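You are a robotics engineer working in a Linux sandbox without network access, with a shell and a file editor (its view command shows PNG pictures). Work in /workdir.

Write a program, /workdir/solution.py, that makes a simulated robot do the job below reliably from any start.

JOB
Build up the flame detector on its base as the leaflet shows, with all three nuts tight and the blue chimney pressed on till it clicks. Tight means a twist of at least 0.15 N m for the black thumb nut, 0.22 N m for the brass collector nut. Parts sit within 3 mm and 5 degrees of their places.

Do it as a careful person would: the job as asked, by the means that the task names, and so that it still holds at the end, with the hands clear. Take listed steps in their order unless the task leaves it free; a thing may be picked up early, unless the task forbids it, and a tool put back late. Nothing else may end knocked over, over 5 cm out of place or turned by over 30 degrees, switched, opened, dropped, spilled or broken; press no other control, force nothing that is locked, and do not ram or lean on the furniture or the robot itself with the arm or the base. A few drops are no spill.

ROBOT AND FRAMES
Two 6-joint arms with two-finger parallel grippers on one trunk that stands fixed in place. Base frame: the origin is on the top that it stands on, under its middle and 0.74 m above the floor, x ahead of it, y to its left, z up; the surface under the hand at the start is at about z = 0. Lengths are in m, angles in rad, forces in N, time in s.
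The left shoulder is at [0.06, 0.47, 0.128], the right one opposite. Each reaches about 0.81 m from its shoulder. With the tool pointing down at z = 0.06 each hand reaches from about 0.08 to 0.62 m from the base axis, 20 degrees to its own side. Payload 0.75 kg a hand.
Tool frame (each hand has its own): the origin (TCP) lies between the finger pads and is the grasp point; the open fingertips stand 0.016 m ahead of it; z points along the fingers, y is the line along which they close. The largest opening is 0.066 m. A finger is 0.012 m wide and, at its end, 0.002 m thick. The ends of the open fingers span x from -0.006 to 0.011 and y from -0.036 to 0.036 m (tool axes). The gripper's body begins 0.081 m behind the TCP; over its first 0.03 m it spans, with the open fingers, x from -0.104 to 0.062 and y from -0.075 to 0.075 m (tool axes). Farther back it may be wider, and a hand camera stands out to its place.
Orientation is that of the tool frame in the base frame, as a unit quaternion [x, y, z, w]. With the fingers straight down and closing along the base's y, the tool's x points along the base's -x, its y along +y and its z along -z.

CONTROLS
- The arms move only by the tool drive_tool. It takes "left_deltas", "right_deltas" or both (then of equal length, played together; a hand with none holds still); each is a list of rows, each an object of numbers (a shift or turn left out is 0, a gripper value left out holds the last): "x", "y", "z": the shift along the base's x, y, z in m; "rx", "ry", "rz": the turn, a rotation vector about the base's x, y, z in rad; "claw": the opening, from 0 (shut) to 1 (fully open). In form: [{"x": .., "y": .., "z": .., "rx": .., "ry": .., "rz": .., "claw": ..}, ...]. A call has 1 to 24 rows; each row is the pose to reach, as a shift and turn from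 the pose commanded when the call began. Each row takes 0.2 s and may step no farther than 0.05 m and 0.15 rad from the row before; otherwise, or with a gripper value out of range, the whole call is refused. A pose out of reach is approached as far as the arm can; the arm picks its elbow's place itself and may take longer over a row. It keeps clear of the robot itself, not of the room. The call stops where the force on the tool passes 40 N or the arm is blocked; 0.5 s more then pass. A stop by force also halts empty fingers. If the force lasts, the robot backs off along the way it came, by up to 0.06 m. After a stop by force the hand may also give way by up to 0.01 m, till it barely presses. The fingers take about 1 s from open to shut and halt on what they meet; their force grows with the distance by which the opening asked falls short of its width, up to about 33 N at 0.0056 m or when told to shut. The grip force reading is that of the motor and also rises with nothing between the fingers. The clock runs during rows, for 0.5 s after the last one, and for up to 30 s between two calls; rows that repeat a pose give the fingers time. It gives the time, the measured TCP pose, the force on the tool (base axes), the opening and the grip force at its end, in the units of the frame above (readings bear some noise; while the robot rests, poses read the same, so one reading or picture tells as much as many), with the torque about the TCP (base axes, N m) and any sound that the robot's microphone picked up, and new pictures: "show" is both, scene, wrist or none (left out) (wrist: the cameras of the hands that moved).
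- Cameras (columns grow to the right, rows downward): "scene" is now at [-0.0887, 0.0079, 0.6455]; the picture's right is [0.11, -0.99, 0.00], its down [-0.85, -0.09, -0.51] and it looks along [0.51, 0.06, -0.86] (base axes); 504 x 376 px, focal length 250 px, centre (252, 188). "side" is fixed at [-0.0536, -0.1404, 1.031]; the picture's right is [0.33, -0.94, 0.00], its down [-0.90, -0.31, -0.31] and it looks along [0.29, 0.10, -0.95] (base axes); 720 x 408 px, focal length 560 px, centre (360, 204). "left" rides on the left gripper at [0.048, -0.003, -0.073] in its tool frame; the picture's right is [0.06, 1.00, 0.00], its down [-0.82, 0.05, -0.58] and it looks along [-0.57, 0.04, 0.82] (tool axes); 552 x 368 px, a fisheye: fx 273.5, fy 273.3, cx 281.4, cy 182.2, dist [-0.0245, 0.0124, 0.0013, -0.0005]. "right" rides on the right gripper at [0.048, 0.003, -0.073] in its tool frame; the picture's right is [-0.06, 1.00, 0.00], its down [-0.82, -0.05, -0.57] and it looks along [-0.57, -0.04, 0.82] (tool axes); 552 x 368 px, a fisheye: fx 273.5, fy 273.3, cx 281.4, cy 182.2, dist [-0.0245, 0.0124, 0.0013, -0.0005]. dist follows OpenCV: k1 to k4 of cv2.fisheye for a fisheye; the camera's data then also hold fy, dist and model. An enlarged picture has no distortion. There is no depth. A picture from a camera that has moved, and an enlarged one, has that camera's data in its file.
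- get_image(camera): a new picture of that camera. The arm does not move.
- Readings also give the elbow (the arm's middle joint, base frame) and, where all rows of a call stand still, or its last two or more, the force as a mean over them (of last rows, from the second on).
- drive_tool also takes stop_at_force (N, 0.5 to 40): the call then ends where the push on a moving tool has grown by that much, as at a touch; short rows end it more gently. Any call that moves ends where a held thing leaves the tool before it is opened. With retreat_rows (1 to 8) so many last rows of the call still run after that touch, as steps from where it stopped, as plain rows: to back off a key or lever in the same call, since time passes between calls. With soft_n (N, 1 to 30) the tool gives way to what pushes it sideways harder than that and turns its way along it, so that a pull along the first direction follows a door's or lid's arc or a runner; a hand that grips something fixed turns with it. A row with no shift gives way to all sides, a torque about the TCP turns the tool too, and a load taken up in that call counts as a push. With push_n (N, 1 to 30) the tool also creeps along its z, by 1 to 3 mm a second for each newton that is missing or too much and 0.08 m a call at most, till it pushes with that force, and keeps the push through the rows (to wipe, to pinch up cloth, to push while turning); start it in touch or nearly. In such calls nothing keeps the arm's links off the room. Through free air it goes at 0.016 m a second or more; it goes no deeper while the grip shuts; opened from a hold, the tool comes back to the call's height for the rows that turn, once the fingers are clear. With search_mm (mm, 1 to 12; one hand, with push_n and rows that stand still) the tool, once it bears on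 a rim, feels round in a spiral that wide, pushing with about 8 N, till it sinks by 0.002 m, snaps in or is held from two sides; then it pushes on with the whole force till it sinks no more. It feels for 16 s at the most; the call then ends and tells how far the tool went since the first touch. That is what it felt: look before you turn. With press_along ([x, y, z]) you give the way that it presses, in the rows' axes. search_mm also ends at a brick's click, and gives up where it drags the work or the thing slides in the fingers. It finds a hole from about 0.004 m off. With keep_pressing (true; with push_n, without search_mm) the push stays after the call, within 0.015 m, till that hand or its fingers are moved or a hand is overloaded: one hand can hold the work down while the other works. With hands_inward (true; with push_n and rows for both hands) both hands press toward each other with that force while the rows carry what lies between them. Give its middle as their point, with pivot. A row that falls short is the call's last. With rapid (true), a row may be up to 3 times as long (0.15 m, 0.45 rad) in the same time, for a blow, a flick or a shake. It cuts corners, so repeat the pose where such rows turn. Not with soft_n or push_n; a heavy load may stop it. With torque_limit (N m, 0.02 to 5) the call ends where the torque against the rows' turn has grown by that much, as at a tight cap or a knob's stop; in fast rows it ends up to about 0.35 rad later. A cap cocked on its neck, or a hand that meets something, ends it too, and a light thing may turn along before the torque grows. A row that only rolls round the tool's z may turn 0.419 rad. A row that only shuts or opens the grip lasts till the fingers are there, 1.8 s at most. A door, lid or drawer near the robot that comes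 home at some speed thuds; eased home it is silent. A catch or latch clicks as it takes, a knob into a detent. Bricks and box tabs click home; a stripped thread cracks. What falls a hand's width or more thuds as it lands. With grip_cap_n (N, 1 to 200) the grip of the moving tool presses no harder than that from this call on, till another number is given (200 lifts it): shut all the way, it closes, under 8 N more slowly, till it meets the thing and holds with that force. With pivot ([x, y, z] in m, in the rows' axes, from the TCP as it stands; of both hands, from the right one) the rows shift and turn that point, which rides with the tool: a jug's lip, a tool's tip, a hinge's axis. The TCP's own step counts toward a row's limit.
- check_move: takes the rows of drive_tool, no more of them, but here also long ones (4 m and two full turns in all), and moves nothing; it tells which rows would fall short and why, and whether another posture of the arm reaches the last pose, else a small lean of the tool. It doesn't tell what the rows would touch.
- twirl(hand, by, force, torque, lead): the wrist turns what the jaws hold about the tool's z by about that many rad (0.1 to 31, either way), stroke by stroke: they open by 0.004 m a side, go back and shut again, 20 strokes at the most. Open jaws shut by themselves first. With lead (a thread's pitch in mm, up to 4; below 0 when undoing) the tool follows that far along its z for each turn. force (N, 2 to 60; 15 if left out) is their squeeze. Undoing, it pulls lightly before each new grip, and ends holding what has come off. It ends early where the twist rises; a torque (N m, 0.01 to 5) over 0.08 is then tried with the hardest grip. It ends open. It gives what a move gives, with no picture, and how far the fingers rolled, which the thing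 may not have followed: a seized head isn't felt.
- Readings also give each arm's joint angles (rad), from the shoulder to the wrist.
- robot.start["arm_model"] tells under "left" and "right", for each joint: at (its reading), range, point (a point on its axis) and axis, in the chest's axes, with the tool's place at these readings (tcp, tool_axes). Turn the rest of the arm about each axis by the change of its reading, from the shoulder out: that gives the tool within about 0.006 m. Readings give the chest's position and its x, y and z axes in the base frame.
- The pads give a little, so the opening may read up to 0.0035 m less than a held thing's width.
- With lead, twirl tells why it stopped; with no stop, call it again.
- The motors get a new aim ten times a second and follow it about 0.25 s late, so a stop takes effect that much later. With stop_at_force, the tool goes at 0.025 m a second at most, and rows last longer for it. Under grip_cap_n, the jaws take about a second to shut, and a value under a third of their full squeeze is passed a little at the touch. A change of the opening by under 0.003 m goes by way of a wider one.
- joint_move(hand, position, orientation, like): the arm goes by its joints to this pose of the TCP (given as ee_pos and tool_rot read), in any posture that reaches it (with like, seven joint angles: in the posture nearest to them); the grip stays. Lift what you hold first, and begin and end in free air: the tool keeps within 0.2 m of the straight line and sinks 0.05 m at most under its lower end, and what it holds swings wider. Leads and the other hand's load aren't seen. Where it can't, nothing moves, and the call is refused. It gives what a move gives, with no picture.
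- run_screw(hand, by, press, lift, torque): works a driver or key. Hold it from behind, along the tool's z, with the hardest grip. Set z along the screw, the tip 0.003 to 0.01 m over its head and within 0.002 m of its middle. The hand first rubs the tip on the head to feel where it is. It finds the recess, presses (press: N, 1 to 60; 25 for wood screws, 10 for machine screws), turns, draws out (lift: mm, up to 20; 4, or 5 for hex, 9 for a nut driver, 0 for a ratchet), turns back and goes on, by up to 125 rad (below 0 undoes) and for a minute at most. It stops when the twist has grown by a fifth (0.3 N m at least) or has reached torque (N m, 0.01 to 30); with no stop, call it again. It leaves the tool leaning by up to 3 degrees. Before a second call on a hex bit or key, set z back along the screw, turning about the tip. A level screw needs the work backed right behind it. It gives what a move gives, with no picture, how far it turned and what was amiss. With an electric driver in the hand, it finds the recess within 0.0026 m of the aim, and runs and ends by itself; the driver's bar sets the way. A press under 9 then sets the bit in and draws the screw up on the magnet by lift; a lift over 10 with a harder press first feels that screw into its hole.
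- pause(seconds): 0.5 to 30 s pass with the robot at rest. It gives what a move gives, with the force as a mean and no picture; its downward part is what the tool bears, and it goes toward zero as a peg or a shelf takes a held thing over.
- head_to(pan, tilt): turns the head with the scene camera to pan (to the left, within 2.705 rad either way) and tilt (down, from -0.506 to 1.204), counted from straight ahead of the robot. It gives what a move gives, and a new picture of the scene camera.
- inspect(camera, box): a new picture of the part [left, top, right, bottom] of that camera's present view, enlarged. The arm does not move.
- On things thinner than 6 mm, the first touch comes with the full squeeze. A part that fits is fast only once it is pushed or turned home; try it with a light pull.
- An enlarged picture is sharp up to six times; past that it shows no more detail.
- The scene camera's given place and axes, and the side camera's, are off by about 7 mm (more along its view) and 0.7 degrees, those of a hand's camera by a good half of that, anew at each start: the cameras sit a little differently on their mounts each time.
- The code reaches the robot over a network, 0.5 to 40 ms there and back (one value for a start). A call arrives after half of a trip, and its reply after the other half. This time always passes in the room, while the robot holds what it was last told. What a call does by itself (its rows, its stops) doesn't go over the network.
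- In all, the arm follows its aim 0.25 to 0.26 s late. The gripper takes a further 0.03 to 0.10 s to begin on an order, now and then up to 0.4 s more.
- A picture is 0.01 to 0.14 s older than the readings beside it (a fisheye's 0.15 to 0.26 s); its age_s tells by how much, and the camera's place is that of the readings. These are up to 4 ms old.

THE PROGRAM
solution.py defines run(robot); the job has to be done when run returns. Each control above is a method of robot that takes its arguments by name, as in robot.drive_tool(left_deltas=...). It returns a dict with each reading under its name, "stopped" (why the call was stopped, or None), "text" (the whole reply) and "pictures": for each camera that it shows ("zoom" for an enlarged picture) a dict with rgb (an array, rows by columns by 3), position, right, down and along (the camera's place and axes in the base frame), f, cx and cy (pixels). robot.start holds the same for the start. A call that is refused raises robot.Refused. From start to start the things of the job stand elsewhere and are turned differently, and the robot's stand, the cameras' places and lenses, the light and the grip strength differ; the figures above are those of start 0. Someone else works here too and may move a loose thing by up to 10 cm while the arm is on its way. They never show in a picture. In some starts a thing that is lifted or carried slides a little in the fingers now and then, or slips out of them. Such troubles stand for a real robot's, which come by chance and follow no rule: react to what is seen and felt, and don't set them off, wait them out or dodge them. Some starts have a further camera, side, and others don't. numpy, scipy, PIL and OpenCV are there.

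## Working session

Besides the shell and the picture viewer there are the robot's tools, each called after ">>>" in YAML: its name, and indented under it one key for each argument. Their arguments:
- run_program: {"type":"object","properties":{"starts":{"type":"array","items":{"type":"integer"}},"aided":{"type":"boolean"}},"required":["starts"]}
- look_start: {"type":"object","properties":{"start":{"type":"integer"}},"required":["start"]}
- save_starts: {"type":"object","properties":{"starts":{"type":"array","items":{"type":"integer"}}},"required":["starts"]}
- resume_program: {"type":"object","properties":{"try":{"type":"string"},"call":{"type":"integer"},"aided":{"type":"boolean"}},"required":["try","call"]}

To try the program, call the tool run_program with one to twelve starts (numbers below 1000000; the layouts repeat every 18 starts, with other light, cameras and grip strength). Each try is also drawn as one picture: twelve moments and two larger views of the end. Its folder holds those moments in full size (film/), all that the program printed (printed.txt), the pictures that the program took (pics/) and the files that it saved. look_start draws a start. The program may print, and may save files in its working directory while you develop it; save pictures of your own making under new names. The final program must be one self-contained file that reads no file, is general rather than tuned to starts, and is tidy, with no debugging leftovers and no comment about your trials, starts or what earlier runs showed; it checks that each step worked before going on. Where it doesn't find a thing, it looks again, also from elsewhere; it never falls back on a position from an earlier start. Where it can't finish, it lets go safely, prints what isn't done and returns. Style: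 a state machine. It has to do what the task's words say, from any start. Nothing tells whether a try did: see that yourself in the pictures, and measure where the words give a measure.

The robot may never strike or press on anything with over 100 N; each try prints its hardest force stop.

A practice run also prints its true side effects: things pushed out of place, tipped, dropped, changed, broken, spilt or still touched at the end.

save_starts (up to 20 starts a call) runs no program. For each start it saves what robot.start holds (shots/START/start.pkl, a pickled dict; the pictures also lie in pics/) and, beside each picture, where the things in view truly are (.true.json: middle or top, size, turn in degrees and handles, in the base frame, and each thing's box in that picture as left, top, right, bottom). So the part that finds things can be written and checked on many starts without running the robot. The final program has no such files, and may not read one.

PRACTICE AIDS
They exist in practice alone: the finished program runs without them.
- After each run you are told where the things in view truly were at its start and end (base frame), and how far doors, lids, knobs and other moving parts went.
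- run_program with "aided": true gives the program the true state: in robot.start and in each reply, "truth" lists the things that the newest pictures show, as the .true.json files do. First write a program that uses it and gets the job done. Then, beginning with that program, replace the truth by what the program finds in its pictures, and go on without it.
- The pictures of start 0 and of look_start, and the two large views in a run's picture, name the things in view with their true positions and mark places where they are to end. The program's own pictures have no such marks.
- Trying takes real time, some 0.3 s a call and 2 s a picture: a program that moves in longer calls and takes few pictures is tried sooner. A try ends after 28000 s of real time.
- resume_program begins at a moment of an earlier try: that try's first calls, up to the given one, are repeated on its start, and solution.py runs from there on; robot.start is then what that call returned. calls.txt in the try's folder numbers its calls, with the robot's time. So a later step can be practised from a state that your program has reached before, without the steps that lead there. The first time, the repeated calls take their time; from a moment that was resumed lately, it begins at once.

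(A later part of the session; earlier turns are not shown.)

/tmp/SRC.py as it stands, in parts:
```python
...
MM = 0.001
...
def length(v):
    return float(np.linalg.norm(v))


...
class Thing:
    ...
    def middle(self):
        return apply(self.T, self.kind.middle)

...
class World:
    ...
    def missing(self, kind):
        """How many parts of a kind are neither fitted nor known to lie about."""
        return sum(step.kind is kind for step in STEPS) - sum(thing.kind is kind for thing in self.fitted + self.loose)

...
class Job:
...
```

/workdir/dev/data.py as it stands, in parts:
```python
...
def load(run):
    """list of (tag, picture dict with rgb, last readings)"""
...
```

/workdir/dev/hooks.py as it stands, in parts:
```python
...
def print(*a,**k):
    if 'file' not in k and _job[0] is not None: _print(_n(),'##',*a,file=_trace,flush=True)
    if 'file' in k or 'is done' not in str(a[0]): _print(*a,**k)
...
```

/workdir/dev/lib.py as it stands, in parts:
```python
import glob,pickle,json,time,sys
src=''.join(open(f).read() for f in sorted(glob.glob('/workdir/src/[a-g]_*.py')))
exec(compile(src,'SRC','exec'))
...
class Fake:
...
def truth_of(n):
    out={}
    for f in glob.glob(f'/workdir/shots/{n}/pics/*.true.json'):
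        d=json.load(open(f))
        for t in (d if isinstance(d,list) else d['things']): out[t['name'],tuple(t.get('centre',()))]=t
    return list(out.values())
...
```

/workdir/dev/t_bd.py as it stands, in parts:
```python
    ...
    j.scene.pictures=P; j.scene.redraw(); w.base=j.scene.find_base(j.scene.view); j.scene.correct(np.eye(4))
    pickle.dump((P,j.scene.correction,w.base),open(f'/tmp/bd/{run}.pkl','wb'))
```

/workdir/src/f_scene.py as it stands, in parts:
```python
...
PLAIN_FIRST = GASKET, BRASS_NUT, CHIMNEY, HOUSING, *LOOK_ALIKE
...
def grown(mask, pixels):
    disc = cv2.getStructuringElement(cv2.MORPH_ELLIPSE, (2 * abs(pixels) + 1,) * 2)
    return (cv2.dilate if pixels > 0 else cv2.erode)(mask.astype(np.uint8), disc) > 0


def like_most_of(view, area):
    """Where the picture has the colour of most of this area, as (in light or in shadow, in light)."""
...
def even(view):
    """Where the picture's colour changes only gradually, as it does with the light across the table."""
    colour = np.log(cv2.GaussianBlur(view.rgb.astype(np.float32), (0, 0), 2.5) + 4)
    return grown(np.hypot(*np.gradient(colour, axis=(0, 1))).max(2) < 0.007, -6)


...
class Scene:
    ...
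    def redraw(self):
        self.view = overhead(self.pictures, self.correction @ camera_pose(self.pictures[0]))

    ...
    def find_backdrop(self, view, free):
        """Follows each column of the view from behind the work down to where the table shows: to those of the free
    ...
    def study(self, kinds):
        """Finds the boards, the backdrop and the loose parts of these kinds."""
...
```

View /tmp/m.png

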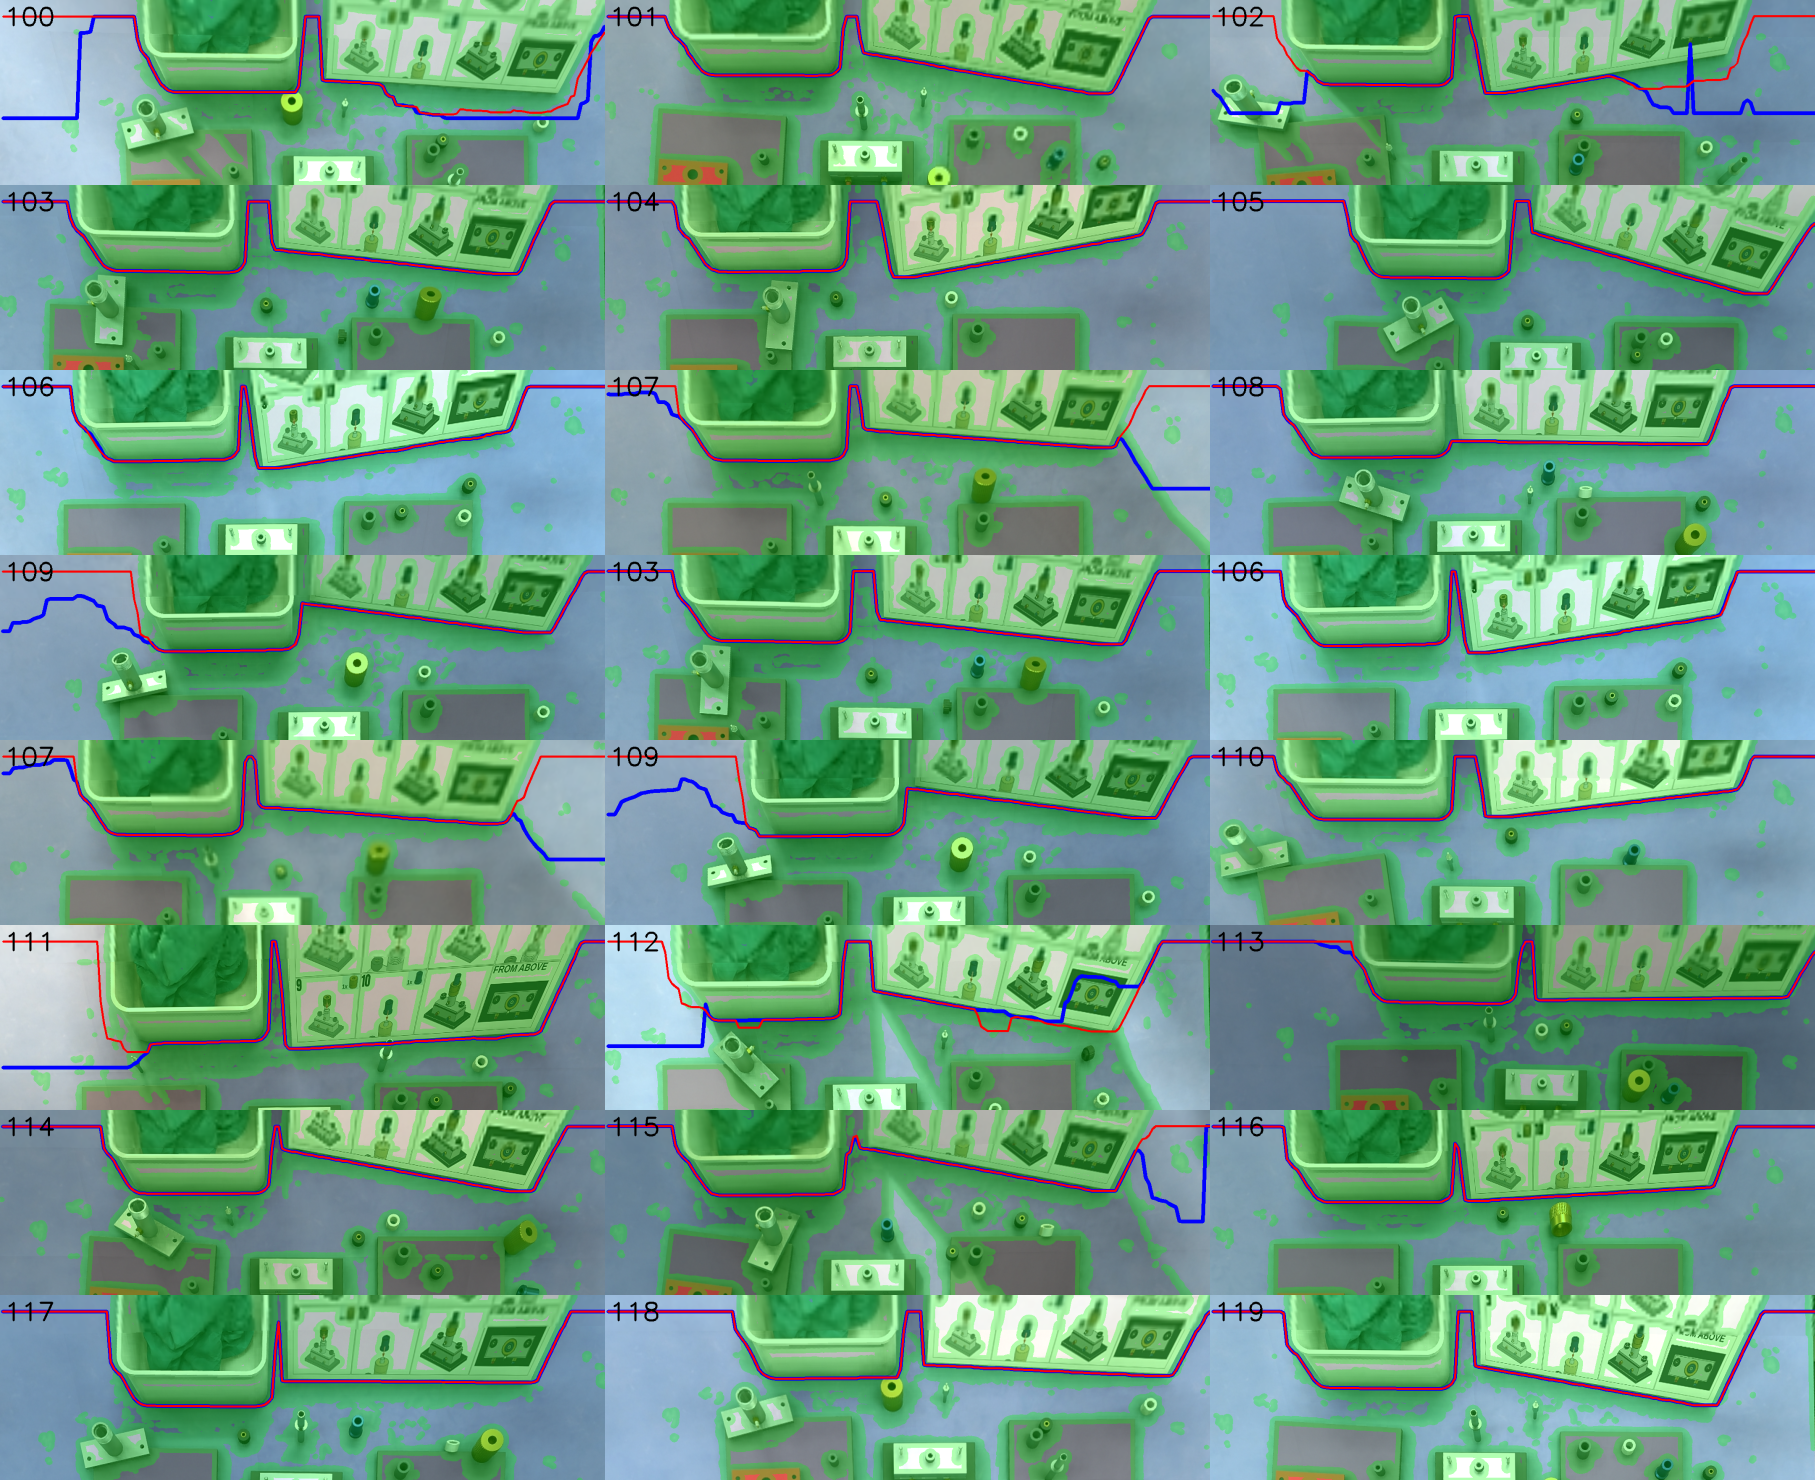

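```bash
cd /workdir; sed -i 's/\.max(2) < 0\.007, -6)/.max(2) < 0.01, -6)/' src/f_scene.py
cat > dev/t_bd3.py <<'E'
exec(open('/workdir/dev/lib.py').read())
import os
cv2.setNumThreads(1)
_even=even
def ev2(view):
    colour = np.log(cv2.GaussianBlur(view.rgb.astype(np.float32), (0, 0), 2.5) + 4)
    return grown(np.hypot(*np.gradient(colour, axis=(0, 1))).max(2) < 0.016, -6)
for f in sorted(glob.glob('/tmp/bd/*.pkl'))[int(sys.argv[1])::2]:
    run=os.path.basename(f)[:-4]; n=int(run.split('start')[1])%18
    j=Job(Fake(n)); w=j.world; s=j.scene
    s.pictures,s.correction,w.base=pickle.load(open(f,'rb')); s.redraw(); v=s.view
    s.find_backdrop(v,like_most_of(v, np.ones(v.size[::-1], bool))[0]|ev2(v)); loose=w.backdrop
    s.study(PLAIN_FIRST); tr=truth_of(n)
    b=np.array([t for t in tr if t['name']=='detector base'][0]['centre']); off=(w.base[:3,3]-b)[:2]
    errs=[(t.kind.name,round(1e3*min(length(t.middle[:2]-off-x['centre'][:2]) for x in tr if x['name']==t.kind.name))) for t in w.loose]
    print(run,'missing',[k.name for k in PLAIN_FIRST if w.missing(k)],'off',[e for e in errs if e[1]>22],'leak cols',int((loose.xs-w.backdrop.xs>0.03).sum()),flush=True)
E
export OMP_NUM_THREADS=1
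time ( timeout 500 python3 dev/t_bd3.py 0 & timeout 500 python3 dev/t_bd3.py 1 ; wait )
```

```text
020_start100 missing [] off [] leak cols 0
020_start101 missing [] off [] leak cols 0
020_start102 missing [] off [] leak cols 0
020_start103 missing [] off [] leak cols 0
020_start105 missing [] off [] leak cols 0
020_start104 missing [] off [] leak cols 0
020_start106 missing [] off [] leak cols 0
020_start107 missing [] off [] leak cols 0
020_start108 missing [] off [] leak cols 0
020_start109 missing [] off [] leak cols 44
021_start106 missing [] off [] leak cols 0
021_start103 missing [] off [] leak cols 0
021_start109 missing [] off [] leak cols 1
022_start111 missing [] off [] leak cols 0
022_start113 missing [] off [] leak cols 0
021_start107 missing [] off [('collector tube', 219), ('black thumb nut', 116)] leak cols 0
022_start115 missing ['collector tube'] off [] leak cols 0
022_start110 missing [] off [] leak cols 0
022_start112 missing [] off [] leak cols 0
022_start117 missing [] off [] leak cols 0
022_start114 missing [] off [] leak cols 0
022_start116 missing [] off [] leak cols 0
022_start119 missing [] off [] leak cols 0
022_start118 missing [] off [] leak cols 0
real	3m34.191s
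user	6m25.211s
sys	0m3.318s
```

```bash
cd /workdir; sed -i 's/\.max(2) < 0\.01, -6)/.max(2) < 0.007, -6)/' src/f_scene.py
cat > /tmp/t4.py <<'E'
exec(open('/workdir/dev/lib.py').read().replace('/workdir/src/',sys.argv[1]) if (sys:=__import__('sys')) else '')
import os
cv2.setNumThreads(1)
for run in ('021_start107','022_start115'):
    f=f'/tmp/bd/{run}.pkl'; n=int(run.split('start')[1])%18
    j=Job(Fake(n)); w=j.world; s=j.scene
    s.pictures,s.correction,w.base=pickle.load(open(f,'rb')); s.redraw(); v=s.view
    s.study(PLAIN_FIRST); tr=truth_of(n)
    b=np.array([t for t in tr if t['name']=='detector base'][0]['centre']); off=(w.base[:3,3]-b)[:2]
    errs=[(t.kind.name,round(1e3*min(length(t.middle[:2]-off-x['centre'][:2]) for x in tr if x['name']==t.kind.name)),t.middle/MM) for t in w.loose]
    print(sys.argv[1],run,'missing',[k.name for k in PLAIN_FIRST if w.missing(k)],'off',[e for e in errs if e[1]>22],flush=True)
if 'dev' not in sys.argv[1]:
    j=Job(Fake(1)); w=j.world; s=j.scene
    s.pictures,s.correction,w.base=pickle.load(open('/tmp/bd/020_start109.pkl','rb')); s.redraw(); v=s.view
    colour = np.log(cv2.GaussianBlur(v.rgb.astype(np.float32), (0, 0), 2.5) + 4); g=np.hypot(*np.gradient(colour, axis=(0, 1))).max(2); like=like_most_of(v, np.ones(v.size[::-1], bool))[0]
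    for th in (0.005,0.007,0.009,0.011,0.013,0.015):
        s.find_backdrop(v,like|grown(g<th,-6)); print(th,w.backdrop.xs.mean())
E
export OMP_NUM_THREADS=1
timeout 300 python3 /tmp/t4.py /workdir/src/ & timeout 300 python3 /tmp/t4.py /workdir/dev/src_022/; wait
```

```text
/workdir/dev/src_022/ 021_start107 missing [] off [('collector tube', 219, array([152.5,  41.1,  31.3])), ('black thumb nut', 116, array([334.5, 154.5,  10.8]))]
/workdir/src/ 021_start107 missing [] off [('collector tube', 219, array([152.5,  41.1,  31.3])), ('black thumb nut', 116, array([334.5, 154.5,  10.8]))]
/workdir/dev/src_022/ 022_start115 missing ['collector tube'] off []
/workdir/src/ 022_start115 missing ['collector tube'] off []
0.005 0.4739458333333333
0.007 0.47438749999999996
0.009 0.47465416666666665
0.011 0.47519166666666673
0.013 0.4753791666666667
0.015 0.4754125
```

```bash
cd /workdir; python3 dev/unused.py; awk 'length>120' src/*.py; rm -rf dev/src_023; cp -r src dev/src_023; cat src/[a-g]_*.py > solution.py; cp solution.py dev/solution_023.py; python3 -c "import solution; print('ok')"; diff dev/solution_022.py solution.py | head -60
```

```text
unused []
undefined set()
nearly_from_the_top 1192 {'arm'}
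edges 258 {'eye'}
edges 308 {'eye', 'spacing'}
ok
1433a1434,1439
> def even(view):
>     """Where the picture's colour changes only gradually, as it does with the light across the table."""
>     colour = np.log(cv2.GaussianBlur(view.rgb.astype(np.float32), (0, 0), 2.5) + 4)
>     return grown(np.hypot(*np.gradient(colour, axis=(0, 1))).max(2) < 0.007, -6)
> 
> 
1561c1567,1568
<         """Follows each column of the view from behind the work down to where the table shows."""
---
>         """Follows each column of the view from behind the work down to where the table shows: to those of the free
>         pixels that are joined to the work."""
1563,1564c1570,1572
<         shows = grown(free, -3)[first:last]
<         rows = np.where(shows.any(0), shows.argmax(0), last - first).astype(np.float32)
---
>         areas = cv2.connectedComponents(grown(free, -3).astype(np.uint8))[1]
>         table = np.isin(areas[first:last], areas[last][areas[last] > 0])
>         rows = np.where(table.any(0), table.argmax(0), last - first).astype(np.float32)
1608c1616
<         table = like_most_of(view, np.ones(view.size[::-1], bool))[0]
---
>         table = like_most_of(view, np.ones(view.size[::-1], bool))[0] | even(view)
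1795c1803
<         """Sees how the part sits in the fingers."""
---
>         """Sees how the part sits in the fingers. If that cannot be made out time and again, it is taken up afresh."""
1798c1806
<         found = self.find_held(arm.look(apply(T, kind.points), 7 * MM), T)
---
>         found = self.find_held(arm.look(apply(T, kind.points), 9 * MM), T)
1801c1809
<         return self.hover
---
>         return self.hover if found.support > SEEN or not self.tries else self.set_down
2204,2212c2212,2224
<         belief = self.held_belief()
<         found = locate(view, kind.body, [T], 4 * MM, belief, [arm.hand()])
<         if found.support < 0.45:
<             waist = pose(apply(T, kind.waist), arm.tool[:3, :3])
<             swung = [waist @ pose(R=about_y(a)) @ inv(waist) @ T for a in np.arange(-40, 41, 10) * DEG]
<             guesses = [U for T in swung for U in nearer_and_farther(view, T, (0.96, 1, 1.04))]
<             farther = locate(view, kind.body, guesses, 8 * MM, belief, [arm.hand()], 1, 8)
<             found = farther if farther.support > found.support + 0.08 else found
<         return found
---
> 
>         def sought(near, turns, shares, radius):
>             waist = pose(apply(near, kind.waist), arm.tool[:3, :3])
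>             swung = [waist @ pose(R=about_y(turn * DEG)) @ inv(waist) @ near for turn in turns]
>             guesses = [V for U in swung for V in nearer_and_farther(view, U, shares)]
>             return locate(view, kind.body, guesses, radius, self.held_belief(), [arm.hand()], 1)
>         found = locate(view, kind.body, [T], 4 * MM, self.held_belief(), [arm.hand()])
>         if found.support > 0.55:
>             return found
>         farther = best(sought(T, turns, np.arange(0.88, 1.17, 0.04), 15 * MM)
>                        for turns in np.arange(-35, 36, 5).reshape(5, 3))
>         farther = best([farther, sought(farther.T, range(-9, 10, 3), np.arange(0.96, 1.05, 0.02), 5 * MM)])
>         return farther if farther.support > found.support + 0.08 else found
```

>>> run_program:
  starts: [121,122,123,124,125,126,127,128,129,130]
  aided: false

```text
start 121: the program ran to its end; ended at 1561 s after 691 calls; force stops 0; side effects: none; picture: runs/023_start121/film.png
truly, at the start (base frame, m): flame jet middle [0.244, 0.289, 0.03], turned -74.0 degrees; red gasket middle [0.237, 0.367, 0.019], turned -91.0 degrees; detector housing middle [0.341, 0.334, 0.036], turned 177.0 degrees; white insulator middle [0.129, -0.328, 0.006], turned 98.0 degrees; collector tube middle [0.205, -0.398, 0.033], turned -126.0 degrees; white insulator middle [0.307, -0.343, 0.006], turned -111.0 degrees; black thumb nut middle [0.358, 0.069, 0.007], turned 138.0 degrees; black thumb nut middle [0.304, -0.063, 0.011], turned -2.0 degrees; brass collector nut middle [0.356, -0.211, 0.022], turned -7.0 degrees; blue chimney middle [0.374, -0.118, 0.014], turned -23.0 degrees; collector board middle [0.26, -0.19, 0.016], turned -90.0 degrees; detector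 base middle [0.255, 0.06, 0.03], turned -90.0 degrees; detector leaflet middle [0.541, -0.172, 0.133], turned -95.0 degrees; housing board middle [0.272, 0.328, 0.013], turned -91.0 degrees; teal t-shirt middle [0.558, 0.241, 0.054]; white laundry tub middle [0.56, 0.23, 0.038], turned -90.0 degrees
truly, at the end (base frame, m): flame jet middle [0.252, 0.061, 0.052], turned -144.0 degrees; red gasket middle [0.253, 0.061, 0.045], turned -92.0 degrees; detector housing middle [0.251, 0.061, 0.072], turned -91.0 degrees; white insulator middle [0.253, 0.06, 0.114], turned -106.0 degrees; collector tube middle [0.253, 0.061, 0.1], turned 95.0 degrees; white insulator middle [0.253, 0.06, 0.1], turned 29.0 degrees; black thumb nut middle [0.259, 0.012, 0.059], turned 82.0 degrees; black thumb nut middle [0.262, 0.108, 0.059], turned -81.0 degrees; brass collector nut middle [0.253, 0.061, 0.107], turned 40.0 degrees; blue chimney middle [0.253, 0.061, 0.138], turned -11.0 degrees; housing board middle [0.272, 0.328, 0.013], turned -91.0 degrees; collector board middle [0.26, -0.19, 0.016], turned -90.0 degrees; teal t-shirt middle [0.558, 0.241, 0.054]; white laundry tub middle [0.56, 0.23, 0.038], turned -90.0 degrees; detector leaflet middle [0.541, -0.172, 0.133], turned -95.0 degrees; detector base middle [0.252, 0.061, 0.03], turned -92.0 degrees
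Step 1 is done: the flame jet is in its place.
Step 2 is done: the red gasket is in its place.
Step 3 is done: the detector housing is in its place.
The black thumb nut is tight, at 0.23 N m.
Step 4 is done: the black thumb nut is in its place.
The black thumb nut is tight, at 0.25 N m.
Step 5 is done: the black thumb nut is in its place.
Step 6 is done: the white insulator is in its place.
Step 7 is done: the collector tube is in its place.
Step 8 is done: the white insulator is in its place.
Step 9: the brass collector nut is not where it was seen.
The brass collector nut is tight, at 0.39 N m.
Step 9 is done: the brass collector nut is in its place.
Step 10 is done: the blue chimney is in its place.
The flame detector is built up.

start 122: the program ran to its end; ended at 1324 s after 609 calls; force stops 0; side effects: none; picture: runs/023_start122/film.png
truly, at the start (base frame, m): flame jet middle [0.176, 0.256, 0.02], turned -46.0 degrees; red gasket middle [0.224, 0.348, 0.019], turned -90.0 degrees; detector housing middle [0.334, 0.217, 0.036], turned 175.0 degrees; white insulator middle [0.366, -0.078, 0.006], turned 118.0 degrees; collector tube middle [0.087, -0.151, 0.033], turned 117.0 degrees; white insulator middle [0.149, -0.059, 0.006], turned -162.0 degrees; black thumb nut middle [0.366, 0.122, 0.007], turned 91.0 degrees; black thumb nut middle [0.185, 0.135, 0.007], turned 96.0 degrees; brass collector nut middle [0.147, -0.223, 0.017], turned 156.0 degrees; blue chimney middle [0.229, -0.043, 0.011], turned -4.0 degrees; collector board middle [0.26, -0.19, 0.016], turned -90.0 degrees; detector leaflet middle [0.539, -0.176, 0.133], turned -80.0 degrees; housing board middle [0.26, 0.31, 0.013], turned -90.0 degrees; detector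 base middle [0.255, 0.06, 0.03], turned -90.0 degrees; teal t-shirt middle [0.558, 0.241, 0.054]; white laundry tub middle [0.56, 0.23, 0.038], turned -90.0 degrees
truly, at the end (base frame, m): flame jet middle [0.254, 0.06, 0.052], turned -34.0 degrees; red gasket middle [0.255, 0.061, 0.045], turned -91.0 degrees; detector housing middle [0.253, 0.06, 0.072], turned -91.0 degrees; white insulator middle [0.255, 0.06, 0.114], turned 156.0 degrees; collector tube middle [0.255, 0.06, 0.1], turned 116.0 degrees; white insulator middle [0.255, 0.06, 0.1], turned 179.0 degrees; black thumb nut middle [0.263, 0.109, 0.059], turned 100.0 degrees; black thumb nut middle [0.262, 0.013, 0.059], turned -20.0 degrees; brass collector nut middle [0.255, 0.06, 0.107], turned 137.0 degrees; blue chimney middle [0.255, 0.06, 0.138], turned -59.0 degrees; housing board middle [0.26, 0.31, 0.013], turned -90.0 degrees; collector board middle [0.26, -0.19, 0.016], turned -90.0 degrees; teal t-shirt middle [0.558, 0.241, 0.054]; detector leaflet middle [0.539, -0.176, 0.133], turned -80.0 degrees; white laundry tub middle [0.56, 0.23, 0.038], turned -90.0 degrees; detector base middle [0.255, 0.061, 0.03], turned -91.0 degrees
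Step 1 is done: the flame jet is in its place.
Step 2 is done: the red gasket is in its place.
Step 3 is done: the detector housing is in its place.
The black thumb nut is tight, at 0.21 N m.
Step 4 is done: the black thumb nut is in its place.
The black thumb nut is tight, at 0.20 N m.
Step 5 is done: the black thumb nut is in its place.
Step 6 is done: the white insulator is in its place.
Step 7 is done: the collector tube is in its place.
Step 8 is done: the white insulator is in its place.
The brass collector nut is tight, at 0.36 N m.
Step 9 is done: the brass collector nut is in its place.
Step 10 is done: the blue chimney is in its place.
The flame detector is built up.

start 123: the program ran to its end; ended at 1289 s after 628 calls; force stops 0; side effects: none; picture: runs/023_start123/film.png
truly, at the start (base frame, m): flame jet middle [0.165, -0.104, 0.02], turned -15.0 degrees; red gasket middle [0.219, 0.244, 0.019], turned -91.0 degrees; detector housing middle [0.326, 0.163, 0.036], turned -61.0 degrees; white insulator middle [0.201, -0.155, 0.006], turned 120.0 degrees; collector tube middle [0.134, -0.031, 0.033], turned -129.0 degrees; white insulator middle [0.303, -0.267, 0.016], turned 158.0 degrees; black thumb nut middle [0.274, -0.216, 0.017], turned -111.0 degrees; black thumb nut middle [0.337, -0.026, 0.007], turned -26.0 degrees; brass collector nut middle [0.148, -0.323, 0.018], turned 97.0 degrees; blue chimney middle [0.233, -0.347, 0.024], turned -101.0 degrees; collector board middle [0.26, -0.29, 0.016], turned -90.0 degrees; detector leaflet middle [0.543, -0.264, 0.133], turned -105.0 degrees; detector base middle [0.255, -0.04, 0.03], turned -90.0 degrees; housing board middle [0.254, 0.206, 0.013], turned -91.0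 degrees; teal t-shirt middle [0.558, 0.141, 0.054]; white laundry tub middle [0.56, 0.13, 0.038], turned -90.0 degrees
truly, at the end (base frame, m): red gasket middle [0.255, -0.041, 0.045], turned -91.0 degrees; detector housing middle [0.253, -0.04, 0.072], turned -91.0 degrees; white insulator middle [0.255, -0.04, 0.114], turned 57.0 degrees; collector tube middle [0.255, -0.04, 0.1], turned -130.0 degrees; white insulator middle [0.255, -0.04, 0.1], turned 127.0 degrees; black thumb nut middle [0.262, -0.089, 0.059], turned -80.0 degrees; black thumb nut middle [0.263, 0.007, 0.059], turned 92.0 degrees; brass collector nut middle [0.255, -0.04, 0.107], turned 1.0 degrees; blue chimney middle [0.255, -0.04, 0.138], turned -118.0 degrees; collector board middle [0.26, -0.29, 0.016], turned -90.0 degrees; housing board middle [0.254, 0.206, 0.013], turned -91.0 degrees; detector leaflet middle [0.543, -0.264, 0.133], turned -105.0 degrees
Step 1 is done: the flame jet is in its place.
Step 2 is done: the red gasket is in its place.
Step 3 is done: the detector housing is in its place.
The black thumb nut is tight, at 0.24 N m.
Step 4 is done: the black thumb nut is in its place.
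The black thumb nut is tight, at 0.21 N m.
Step 5 is done: the black thumb nut is in its place.
Step 6 is done: the white insulator is in its place.
Step 7 is done: the collector tube is in its place.
Step 8 is done: the white insulator is in its place.
The brass collector nut is tight, at 0.38 N m.
Step 9 is done: the brass collector nut is in its place.
Step 10 is done: the blue chimney is in its place.
The flame detector is built up.

start 124: the program ran to its end; ended at 1442 s after 691 calls; force stops 0; side effects: none; picture: runs/023_start124/film.png
truly, at the start (base frame, m): flame jet middle [0.216, 0.437, 0.02], turned 151.0 degrees; red gasket middle [0.224, 0.348, 0.019], turned -90.0 degrees; detector housing middle [0.144, 0.223, 0.032], turned -14.0 degrees; white insulator middle [0.135, -0.364, 0.006], turned -52.0 degrees; collector tube middle [0.135, 0.151, 0.033], turned -58.0 degrees; white insulator middle [0.305, -0.281, 0.016], turned 136.0 degrees; black thumb nut middle [0.313, -0.176, 0.017], turned -70.0 degrees; black thumb nut middle [0.364, -0.293, 0.007], turned 122.0 degrees; brass collector nut middle [0.141, -0.039, 0.017], turned 61.0 degrees; blue chimney middle [0.156, -0.233, 0.014], turned -70.0 degrees; housing board middle [0.26, 0.31, 0.013], turned -90.0 degrees; collector board middle [0.26, -0.19, 0.016], turned -90.0 degrees; detector leaflet middle [0.527, -0.132, 0.133], turned -82.0 degrees; teal t-shirt middle [0.558, 0.241, 0.054]; detector base middle [0.255, 0.06, 0.03], turned -90.0 degrees; white laundry tub middle [0.56, 0.23, 0.038], turned -90.0 degrees
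truly, at the end (base frame, m): flame jet middle [0.254, 0.061, 0.052], turned 88.0 degrees; red gasket middle [0.255, 0.061, 0.045], turned -89.0 degrees; detector housing middle [0.253, 0.062, 0.072], turned -90.0 degrees; white insulator middle [0.255, 0.063, 0.114], turned 174.0 degrees; collector tube middle [0.255, 0.062, 0.1], turned -28.0 degrees; white insulator middle [0.255, 0.062, 0.1], turned -99.0 degrees; black thumb nut middle [0.262, 0.109, 0.059], turned -124.0 degrees; black thumb nut middle [0.263, 0.013, 0.059], turned 148.0 degrees; brass collector nut middle [0.255, 0.062, 0.107], turned 124.0 degrees; blue chimney middle [0.255, 0.062, 0.138], turned -39.0 degrees; housing board middle [0.26, 0.31, 0.013], turned -90.0 degrees; collector board middle [0.26, -0.19, 0.016], turned -90.0 degrees; teal t-shirt middle [0.558, 0.241, 0.054]; white laundry tub middle [0.56, 0.23, 0.038], turned -90.0 degrees; detector base middle [0.254, 0.061, 0.03], turned -89.0 degrees; detector leaflet middle [0.527, -0.132, 0.133], turned -82.0 degrees
Step 1 is done: the flame jet is in its place.
Step 2 is done: the red gasket is in its place.
Step 3 is done: the detector housing is in its place.
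The black thumb nut is tight, at 0.24 N m.
Step 4 is done: the black thumb nut is in its place.
The black thumb nut is tight, at 0.27 N m.
Step 5 is done: the black thumb nut is in its place.
Step 6 is done: the white insulator is in its place.
Step 7 is done: the collector tube is in its place.
Step 8 is done: the white insulator is in its place.
The brass collector nut is tight, at 0.34 N m.
Step 9 is done: the brass collector nut is in its place.
Step 10 is done: the blue chimney is in its place.
The flame detector is built up.

start 125: the program ran to its end; ended at 1360 s after 655 calls; force stops 0; side effects: none; picture: runs/023_start125/film.png
truly, at the start (base frame, m): flame jet middle [0.148, 0.333, 0.02], turned -17.0 degrees; red gasket middle [0.224, 0.348, 0.019], turned -90.0 degrees; detector housing middle [0.142, 0.19, 0.032], turned -120.0 degrees; white insulator middle [0.169, -0.186, 0.006], turned 71.0 degrees; collector tube middle [0.348, 0.152, 0.033], turned 40.0 degrees; white insulator middle [0.227, -0.132, 0.016], turned -6.0 degrees; black thumb nut middle [0.169, 0.038, 0.007], turned 46.0 degrees; black thumb nut middle [0.348, 0.035, 0.007], turned -32.0 degrees; brass collector nut middle [0.363, -0.133, 0.022], turned 94.0 degrees; blue chimney middle [0.167, -0.012, 0.014], turned 28.0 degrees; housing board middle [0.26, 0.31, 0.013], turned -90.0 degrees; collector board middle [0.264, -0.204, 0.016], turned -88.0 degrees; teal t-shirt middle [0.558, 0.241, 0.054]; detector leaflet middle [0.557, -0.152, 0.133], turned -94.0 degrees; white laundry tub middle [0.56, 0.23, 0.038], turned -90.0 degrees; detector base middle [0.255, 0.06, 0.03], turned -90.0 degrees
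truly, at the end (base frame, m): flame jet middle [0.255, 0.061, 0.052], turned -30.0 degrees; red gasket middle [0.255, 0.061, 0.045], turned -90.0 degrees; detector housing middle [0.253, 0.061, 0.072], turned -90.0 degrees; white insulator middle [0.255, 0.06, 0.114], turned 117.0 degrees; collector tube middle [0.256, 0.061, 0.1], turned 12.0 degrees; white insulator middle [0.255, 0.061, 0.1], turned 130.0 degrees; black thumb nut middle [0.263, 0.109, 0.059], turned 111.0 degrees; black thumb nut middle [0.263, 0.013, 0.059], turned -82.0 degrees; brass collector nut middle [0.255, 0.061, 0.107], turned 128.0 degrees; blue chimney middle [0.255, 0.061, 0.138], turned 28.0 degrees; housing board middle [0.26, 0.31, 0.013], turned -90.0 degrees; collector board middle [0.264, -0.204, 0.016], turned -88.0 degrees; teal t-shirt middle [0.558, 0.241, 0.054]; white laundry tub middle [0.56, 0.23, 0.038], turned -90.0 degrees; detector base middle [0.255, 0.061, 0.03], turned -90.0 degrees; detector leaflet middle [0.557, -0.152, 0.133], turned -94.0 degrees
Step 1 is done: the flame jet is in its place.
Step 2 is done: the red gasket is in its place.
Step 3 is done: the detector housing is in its place.
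The black thumb nut is tight, at 0.20 N m.
Step 4 is done: the black thumb nut is in its place.
The black thumb nut is tight, at 0.22 N m.
Step 5 is done: the black thumb nut is in its place.
Step 6 is done: the white insulator is in its place.
Step 7 is done: the collector tube is in its place.
Step 8 is done: the white insulator is in its place.
The brass collector nut is tight, at 0.37 N m.
Step 9 is done: the brass collector nut is in its place.
Step 10 is done: the blue chimney is in its place.
The flame detector is built up.

start 126: the program ran to its end; ended at 1658 s after 857 calls; force stops 0; side effects: none; picture: runs/023_start126/film.png
truly, at the start (base frame, m): flame jet middle [0.338, -0.033, 0.02], turned -18.0 degrees; red gasket middle [0.223, 0.352, 0.019], turned -89.0 degrees; detector housing middle [0.336, 0.236, 0.036], turned -108.0 degrees; white insulator middle [0.348, -0.128, 0.011], turned 129.0 degrees; collector tube middle [0.149, 0.057, 0.033], turned -52.0 degrees; white insulator middle [0.063, -0.245, 0.006], turned 155.0 degrees; black thumb nut middle [0.327, -0.329, 0.007], turned 52.0 degrees; black thumb nut middle [0.155, -0.337, 0.007], turned -126.0 degrees; brass collector nut middle [0.254, -0.299, 0.027], turned -146.0 degrees; blue chimney middle [0.38, -0.065, 0.014], turned -178.0 degrees; detector base middle [0.255, 0.06, 0.03], turned -90.0 degrees; collector board middle [0.26, -0.19, 0.016], turned -90.0 degrees; detector leaflet middle [0.537, -0.122, 0.133], turned -92.0 degrees; teal t-shirt middle [0.558, 0.241, 0.054]; housing board middle [0.259, 0.315, 0.013], turned -89.0 degrees; white laundry tub middle [0.56, 0.23, 0.038], turned -90.0 degrees
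truly, at the end (base frame, m): flame jet middle [0.254, 0.062, 0.052], turned -30.0 degrees; red gasket middle [0.255, 0.062, 0.045], turned -90.0 degrees; detector housing middle [0.252, 0.062, 0.072], turned -90.0 degrees; white insulator middle [0.255, 0.062, 0.114], turned 144.0 degrees; collector tube middle [0.254, 0.062, 0.1], turned -67.0 degrees; white insulator middle [0.254, 0.062, 0.1], turned 60.0 degrees; black thumb nut middle [0.262, 0.013, 0.059], turned 33.0 degrees; black thumb nut middle [0.262, 0.109, 0.059], turned -7.0 degrees; brass collector nut middle [0.254, 0.062, 0.107], turned -164.0 degrees; blue chimney middle [0.254, 0.062, 0.138], turned -149.0 degrees; housing board middle [0.259, 0.315, 0.013], turned -89.0 degrees; collector board middle [0.26, -0.19, 0.016], turned -90.0 degrees; teal t-shirt middle [0.558, 0.241, 0.054]; white laundry tub middle [0.56, 0.23, 0.038], turned -90.0 degrees; detector base middle [0.254, 0.061, 0.03], turned -90.0 degrees
Step 1 is done: the flame jet is in its place.
Step 2 is done: the red gasket is in its place.
Step 3 is done: the detector housing is in its place.
The black thumb nut is tight, at 0.23 N m.
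Step 4 is done: the black thumb nut is in its place.
The black thumb nut is tight, at 0.23 N m.
Step 5 is done: the black thumb nut is in its place.
Step 6 is done: the white insulator is in its place.
Step 7 is done: the collector tube is in its place.
Step 8 is done: the white insulator is in its place.
The brass collector nut is tight, at 0.37 N m.
Step 9 is done: the brass collector nut is in its place.
Step 10 is done: the blue chimney is in its place.
The flame detector is built up.

start 127: the program ran to its end; ended at 1413 s after 670 calls; force stops 0; side effects: none; picture: runs/023_start127/film.png
truly, at the start (base frame, m): flame jet middle [0.128, -0.146, 0.02], turned 19.0 degrees; red gasket middle [0.219, 0.25, 0.019], turned -90.0 degrees; detector housing middle [0.355, 0.296, 0.033], turned -78.0 degrees; white insulator middle [0.371, -0.218, 0.006], turned -19.0 degrees; collector tube middle [0.174, 0.004, 0.033], turned 105.0 degrees; white insulator middle [0.297, -0.422, 0.006], turned 141.0 degrees; black thumb nut middle [0.236, -0.155, 0.007], turned -107.0 degrees; black thumb nut middle [0.185, -0.328, 0.017], turned -7.0 degrees; brass collector nut middle [0.37, -0.096, 0.017], turned 29.0 degrees; blue chimney middle [0.183, -0.266, 0.024], turned -142.0 degrees; detector base middle [0.255, -0.04, 0.03], turned -90.0 degrees; housing board middle [0.255, 0.212, 0.013], turned -90.0 degrees; collector board middle [0.26, -0.29, 0.016], turned -90.0 degrees; teal t-shirt middle [0.558, 0.141, 0.054]; detector leaflet middle [0.571, -0.238, 0.133], turned -99.0 degrees; white laundry tub middle [0.56, 0.13, 0.038], turned -90.0 degrees
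truly, at the end (base frame, m): flame jet middle [0.253, -0.042, 0.052], turned 29.0 degrees; red gasket middle [0.254, -0.042, 0.045], turned -91.0 degrees; detector housing middle [0.252, -0.042, 0.072], turned -91.0 degrees; white insulator middle [0.254, -0.042, 0.1], turned 11.0 degrees; collector tube middle [0.254, -0.042, 0.1], turned 88.0 degrees; white insulator middle [0.254, -0.042, 0.114], turned 110.0 degrees; black thumb nut middle [0.26, -0.09, 0.059], turned 154.0 degrees; black thumb nut middle [0.262, 0.006, 0.059], turned -35.0 degrees; brass collector nut middle [0.254, -0.042, 0.107], turned -75.0 degrees; blue chimney middle [0.254, -0.042, 0.138], turned -141.0 degrees; collector board middle [0.26, -0.29, 0.016], turned -90.0 degrees; housing board middle [0.255, 0.212, 0.013], turned -90.0 degrees; detector leaflet middle [0.571, -0.238, 0.133], turned -99.0 degrees
Step 1 is done: the flame jet is in its place.
Step 2 is done: the red gasket is in its place.
Step 3 is done: the detector housing is in its place.
The black thumb nut is tight, at 0.21 N m.
Step 4 is done: the black thumb nut is in its place.
The black thumb nut is tight, at 0.23 N m.
Step 5 is done: the black thumb nut is in its place.
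Step 6 is done: the white insulator is in its place.
Step 7 is done: the collector tube is in its place.
Step 8 is done: the white insulator is in its place.
The brass collector nut is tight, at 0.32 N m.
Step 9 is done: the brass collector nut is in its place.
Step 10 is done: the blue chimney is in its place.
The flame detector is built up.

start 128: the program ran to its end; ended at 1471 s after 685 calls; force stops 0; side effects: none; picture: runs/023_start128/film.png
truly, at the start (base frame, m): flame jet middle [0.336, 0.107, 0.02], turned -70.0 degrees; red gasket middle [0.221, 0.35, 0.019], turned -82.0 degrees; detector housing middle [0.353, 0.443, 0.03], turned 103.0 degrees; white insulator middle [0.07, -0.218, 0.006], turned 37.0 degrees; collector tube middle [0.129, -0.039, 0.033], turned 30.0 degrees; white insulator middle [0.141, -0.337, 0.006], turned 73.0 degrees; black thumb nut middle [0.388, 0.004, 0.007], turned 172.0 degrees; black thumb nut middle [0.169, -0.055, 0.007], turned 176.0 degrees; brass collector nut middle [0.135, -0.183, 0.017], turned -74.0 degrees; blue chimney middle [0.352, -0.202, 0.014], turned 96.0 degrees; detector base middle [0.255, 0.06, 0.03], turned -90.0 degrees; detector leaflet middle [0.546, -0.159, 0.133], turned -83.0 degrees; collector board middle [0.26, -0.19, 0.016], turned -90.0 degrees; housing board middle [0.262, 0.318, 0.013], turned -82.0 degrees; teal t-shirt middle [0.558, 0.241, 0.054]; white laundry tub middle [0.56, 0.23, 0.038], turned -90.0 degrees
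truly, at the end (base frame, m): flame jet middle [0.254, 0.061, 0.052], turned -91.0 degrees; red gasket middle [0.254, 0.06, 0.045], turned -90.0 degrees; detector housing middle [0.252, 0.061, 0.072], turned -90.0 degrees; white insulator middle [0.254, 0.062, 0.1], turned -142.0 degrees; collector tube middle [0.254, 0.061, 0.1], turned 59.0 degrees; white insulator middle [0.254, 0.061, 0.114], turned -48.0 degrees; black thumb nut middle [0.262, 0.108, 0.059], turned 87.0 degrees; black thumb nut middle [0.261, 0.012, 0.059], turned 137.0 degrees; brass collector nut middle [0.254, 0.061, 0.107], turned -149.0 degrees; blue chimney middle [0.254, 0.061, 0.138], turned -10.0 degrees; housing board middle [0.262, 0.318, 0.013], turned -82.0 degrees; collector board middle [0.259, -0.19, 0.016], turned -90.0 degrees; teal t-shirt middle [0.558, 0.241, 0.054]; white laundry tub middle [0.56, 0.23, 0.038], turned -90.0 degrees; detector base middle [0.253, 0.06, 0.03], turned -91.0 degrees; detector leaflet middle [0.546, -0.159, 0.133], turned -83.0 degrees
Step 1 is done: the flame jet is in its place.
Step 2 is done: the red gasket is in its place.
Step 3 is done: the detector housing is in its place.
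The black thumb nut is tight, at 0.24 N m.
Step 4 is done: the black thumb nut is in its place.
The black thumb nut is tight, at 0.25 N m.
Step 5 is done: the black thumb nut is in its place.
Step 6 is done: the white insulator is in its place.
Step 7 is done: the collector tube is in its place.
Step 8 is done: the white insulator is in its place.
The brass collector nut is tight, at 0.33 N m.
Step 9 is done: the brass collector nut is in its place.
Step 10 is done: the blue chimney is in its place.
The flame detector is built up.

start 129: the program ran to its end; ended at 1452 s after 740 calls; force stops 0; side effects: none; picture: runs/023_start129/film.png
truly, at the start (base frame, m): flame jet middle [0.32, 0.282, 0.02], turned -34.0 degrees; red gasket middle [0.174, 0.313, 0.019], turned -90.0 degrees; detector housing middle [0.1, 0.109, 0.026], turned 99.0 degrees; white insulator middle [0.01, -0.218, 0.006], turned 75.0 degrees; collector tube middle [0.32, -0.142, 0.033], turned 85.0 degrees; white insulator middle [0.323, -0.312, 0.006], turned 161.0 degrees; black thumb nut middle [0.251, -0.231, 0.017], turned 49.0 degrees; black thumb nut middle [0.275, -0.361, 0.007], turned -82.0 degrees; brass collector nut middle [0.16, -0.265, 0.027], turned -33.0 degrees; blue chimney middle [0.171, -0.378, 0.014], turned 84.0 degrees; detector leaflet middle [0.463, -0.191, 0.133], turned -87.0 degrees; detector base middle [0.205, 0.01, 0.03], turned -90.0 degrees; teal t-shirt middle [0.508, 0.191, 0.054]; white laundry tub middle [0.51, 0.18, 0.038], turned -90.0 degrees; collector board middle [0.21, -0.24, 0.016], turned -90.0 degrees; housing board middle [0.21, 0.275, 0.013], turned -90.0 degrees
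truly, at the end (base frame, m): flame jet middle [0.204, 0.01, 0.052], turned 75.0 degrees; red gasket middle [0.205, 0.011, 0.045], turned -91.0 degrees; detector housing middle [0.202, 0.01, 0.072], turned -91.0 degrees; white insulator middle [0.204, 0.01, 0.1], turned 59.0 degrees; collector tube middle [0.204, 0.01, 0.1], turned 69.0 degrees; white insulator middle [0.204, 0.011, 0.114], turned 86.0 degrees; black thumb nut middle [0.211, -0.038, 0.059], turned 42.0 degrees; black thumb nut middle [0.212, 0.058, 0.059], turned -116.0 degrees; brass collector nut middle [0.205, 0.01, 0.107], turned -80.0 degrees; blue chimney middle [0.205, 0.01, 0.138], turned 39.0 degrees; housing board middle [0.21, 0.275, 0.013], turned -90.0 degrees; collector board middle [0.21, -0.24, 0.016], turned -90.0 degrees; detector leaflet middle [0.463, -0.191, 0.133], turned -87.0 degrees; teal t-shirt middle [0.508, 0.191, 0.054]; white laundry tub middle [0.51, 0.18, 0.038], turned -90.0 degrees
Step 1 is done: the flame jet is in its place.
Step 2 is done: the red gasket is in its place.
Step 3 is done: the detector housing is in its place.
The black thumb nut is tight, at 0.25 N m.
Step 4 is done: the black thumb nut is in its place.
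The black thumb nut is tight, at 0.22 N m.
Step 5 is done: the black thumb nut is in its place.
Step 6 is done: the white insulator is in its place.
Step 7 is done: the collector tube is in its place.
Step 8 is done: the white insulator is in its place.
Step 9: the brass collector nut is not where it was seen.
The brass collector nut is tight, at 0.36 N m.
Step 9 is done: the brass collector nut is in its place.
Step 10 is done: the blue chimney is in its place.
The flame detector is built up.

start 130: the program ran to its end; ended at 1505 s after 678 calls; force stops 0; side effects: none; picture: runs/023_start130/film.png
truly, at the start (base frame, m): flame jet middle [0.37, -0.068, 0.02], turned -60.0 degrees; red gasket middle [0.224, 0.348, 0.019], turned -90.0 degrees; detector housing middle [0.335, 0.272, 0.036], turned 44.0 degrees; white insulator middle [0.27, -0.346, 0.006], turned 155.0 degrees; collector tube middle [0.133, -0.039, 0.033], turned 59.0 degrees; white insulator middle [0.248, -0.153, 0.016], turned -171.0 degrees; black thumb nut middle [0.187, -0.233, 0.017], turned -84.0 degrees; black thumb nut middle [0.349, -0.32, 0.011], turned -157.0 degrees; brass collector nut middle [0.187, -0.139, 0.027], turned 45.0 degrees; blue chimney middle [0.126, -0.189, 0.014], turned -6.0 degrees; detector base middle [0.255, 0.06, 0.03], turned -90.0 degrees; collector board middle [0.26, -0.19, 0.016], turned -90.0 degrees; detector leaflet middle [0.527, -0.178, 0.133], turned -101.0 degrees; housing board middle [0.26, 0.31, 0.013], turned -90.0 degrees; teal t-shirt middle [0.558, 0.241, 0.054]; white laundry tub middle [0.56, 0.23, 0.038], turned -90.0 degrees
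truly, at the end (base frame, m): flame jet middle [0.254, 0.059, 0.052], turned -15.0 degrees; red gasket middle [0.254, 0.06, 0.045], turned -91.0 degrees; detector housing middle [0.252, 0.06, 0.072], turned -91.0 degrees; white insulator middle [0.254, 0.06, 0.114], turned 173.0 degrees; collector tube middle [0.254, 0.06, 0.1], turned 45.0 degrees; white insulator middle [0.254, 0.06, 0.1], turned -3.0 degrees; black thumb nut middle [0.261, 0.011, 0.059], turned -30.0 degrees; black thumb nut middle [0.263, 0.107, 0.059], turned -11.0 degrees; brass collector nut middle [0.254, 0.06, 0.107], turned 120.0 degrees; blue chimney middle [0.254, 0.06, 0.138], turned -22.0 degrees; housing board middle [0.26, 0.31, 0.013], turned -90.0 degrees; collector board middle [0.26, -0.19, 0.016], turned -90.0 degrees; teal t-shirt middle [0.558, 0.241, 0.054]; detector leaflet middle [0.527, -0.178, 0.133], turned -101.0 degrees; white laundry tub middle [0.56, 0.23, 0.038], turned -90.0 degrees; detector base middle [0.254, 0.059, 0.03], turned -91.0 degrees
Step 1 is done: the flame jet is in its place.
Step 2 is done: the red gasket is in its place.
Step 3 is done: the detector housing is in its place.
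Step 4: no hand can get at the black thumb nut.
The black thumb nut is tight, at 0.17 N m.
Step 4 is done: the black thumb nut is in its place.
The black thumb nut is tight, at 0.16 N m.
Step 5 is done: the black thumb nut is in its place.
Step 6 is done: the white insulator is in its place.
Step 7 is done: the collector tube is in its place.
Step 8 is done: the white insulator is in its place.
The brass collector nut is tight, at 0.27 N m.
Step 9 is done: the brass collector nut is in its place.
Step 10 is done: the blue chimney is in its place.
The flame detector is built up.
```

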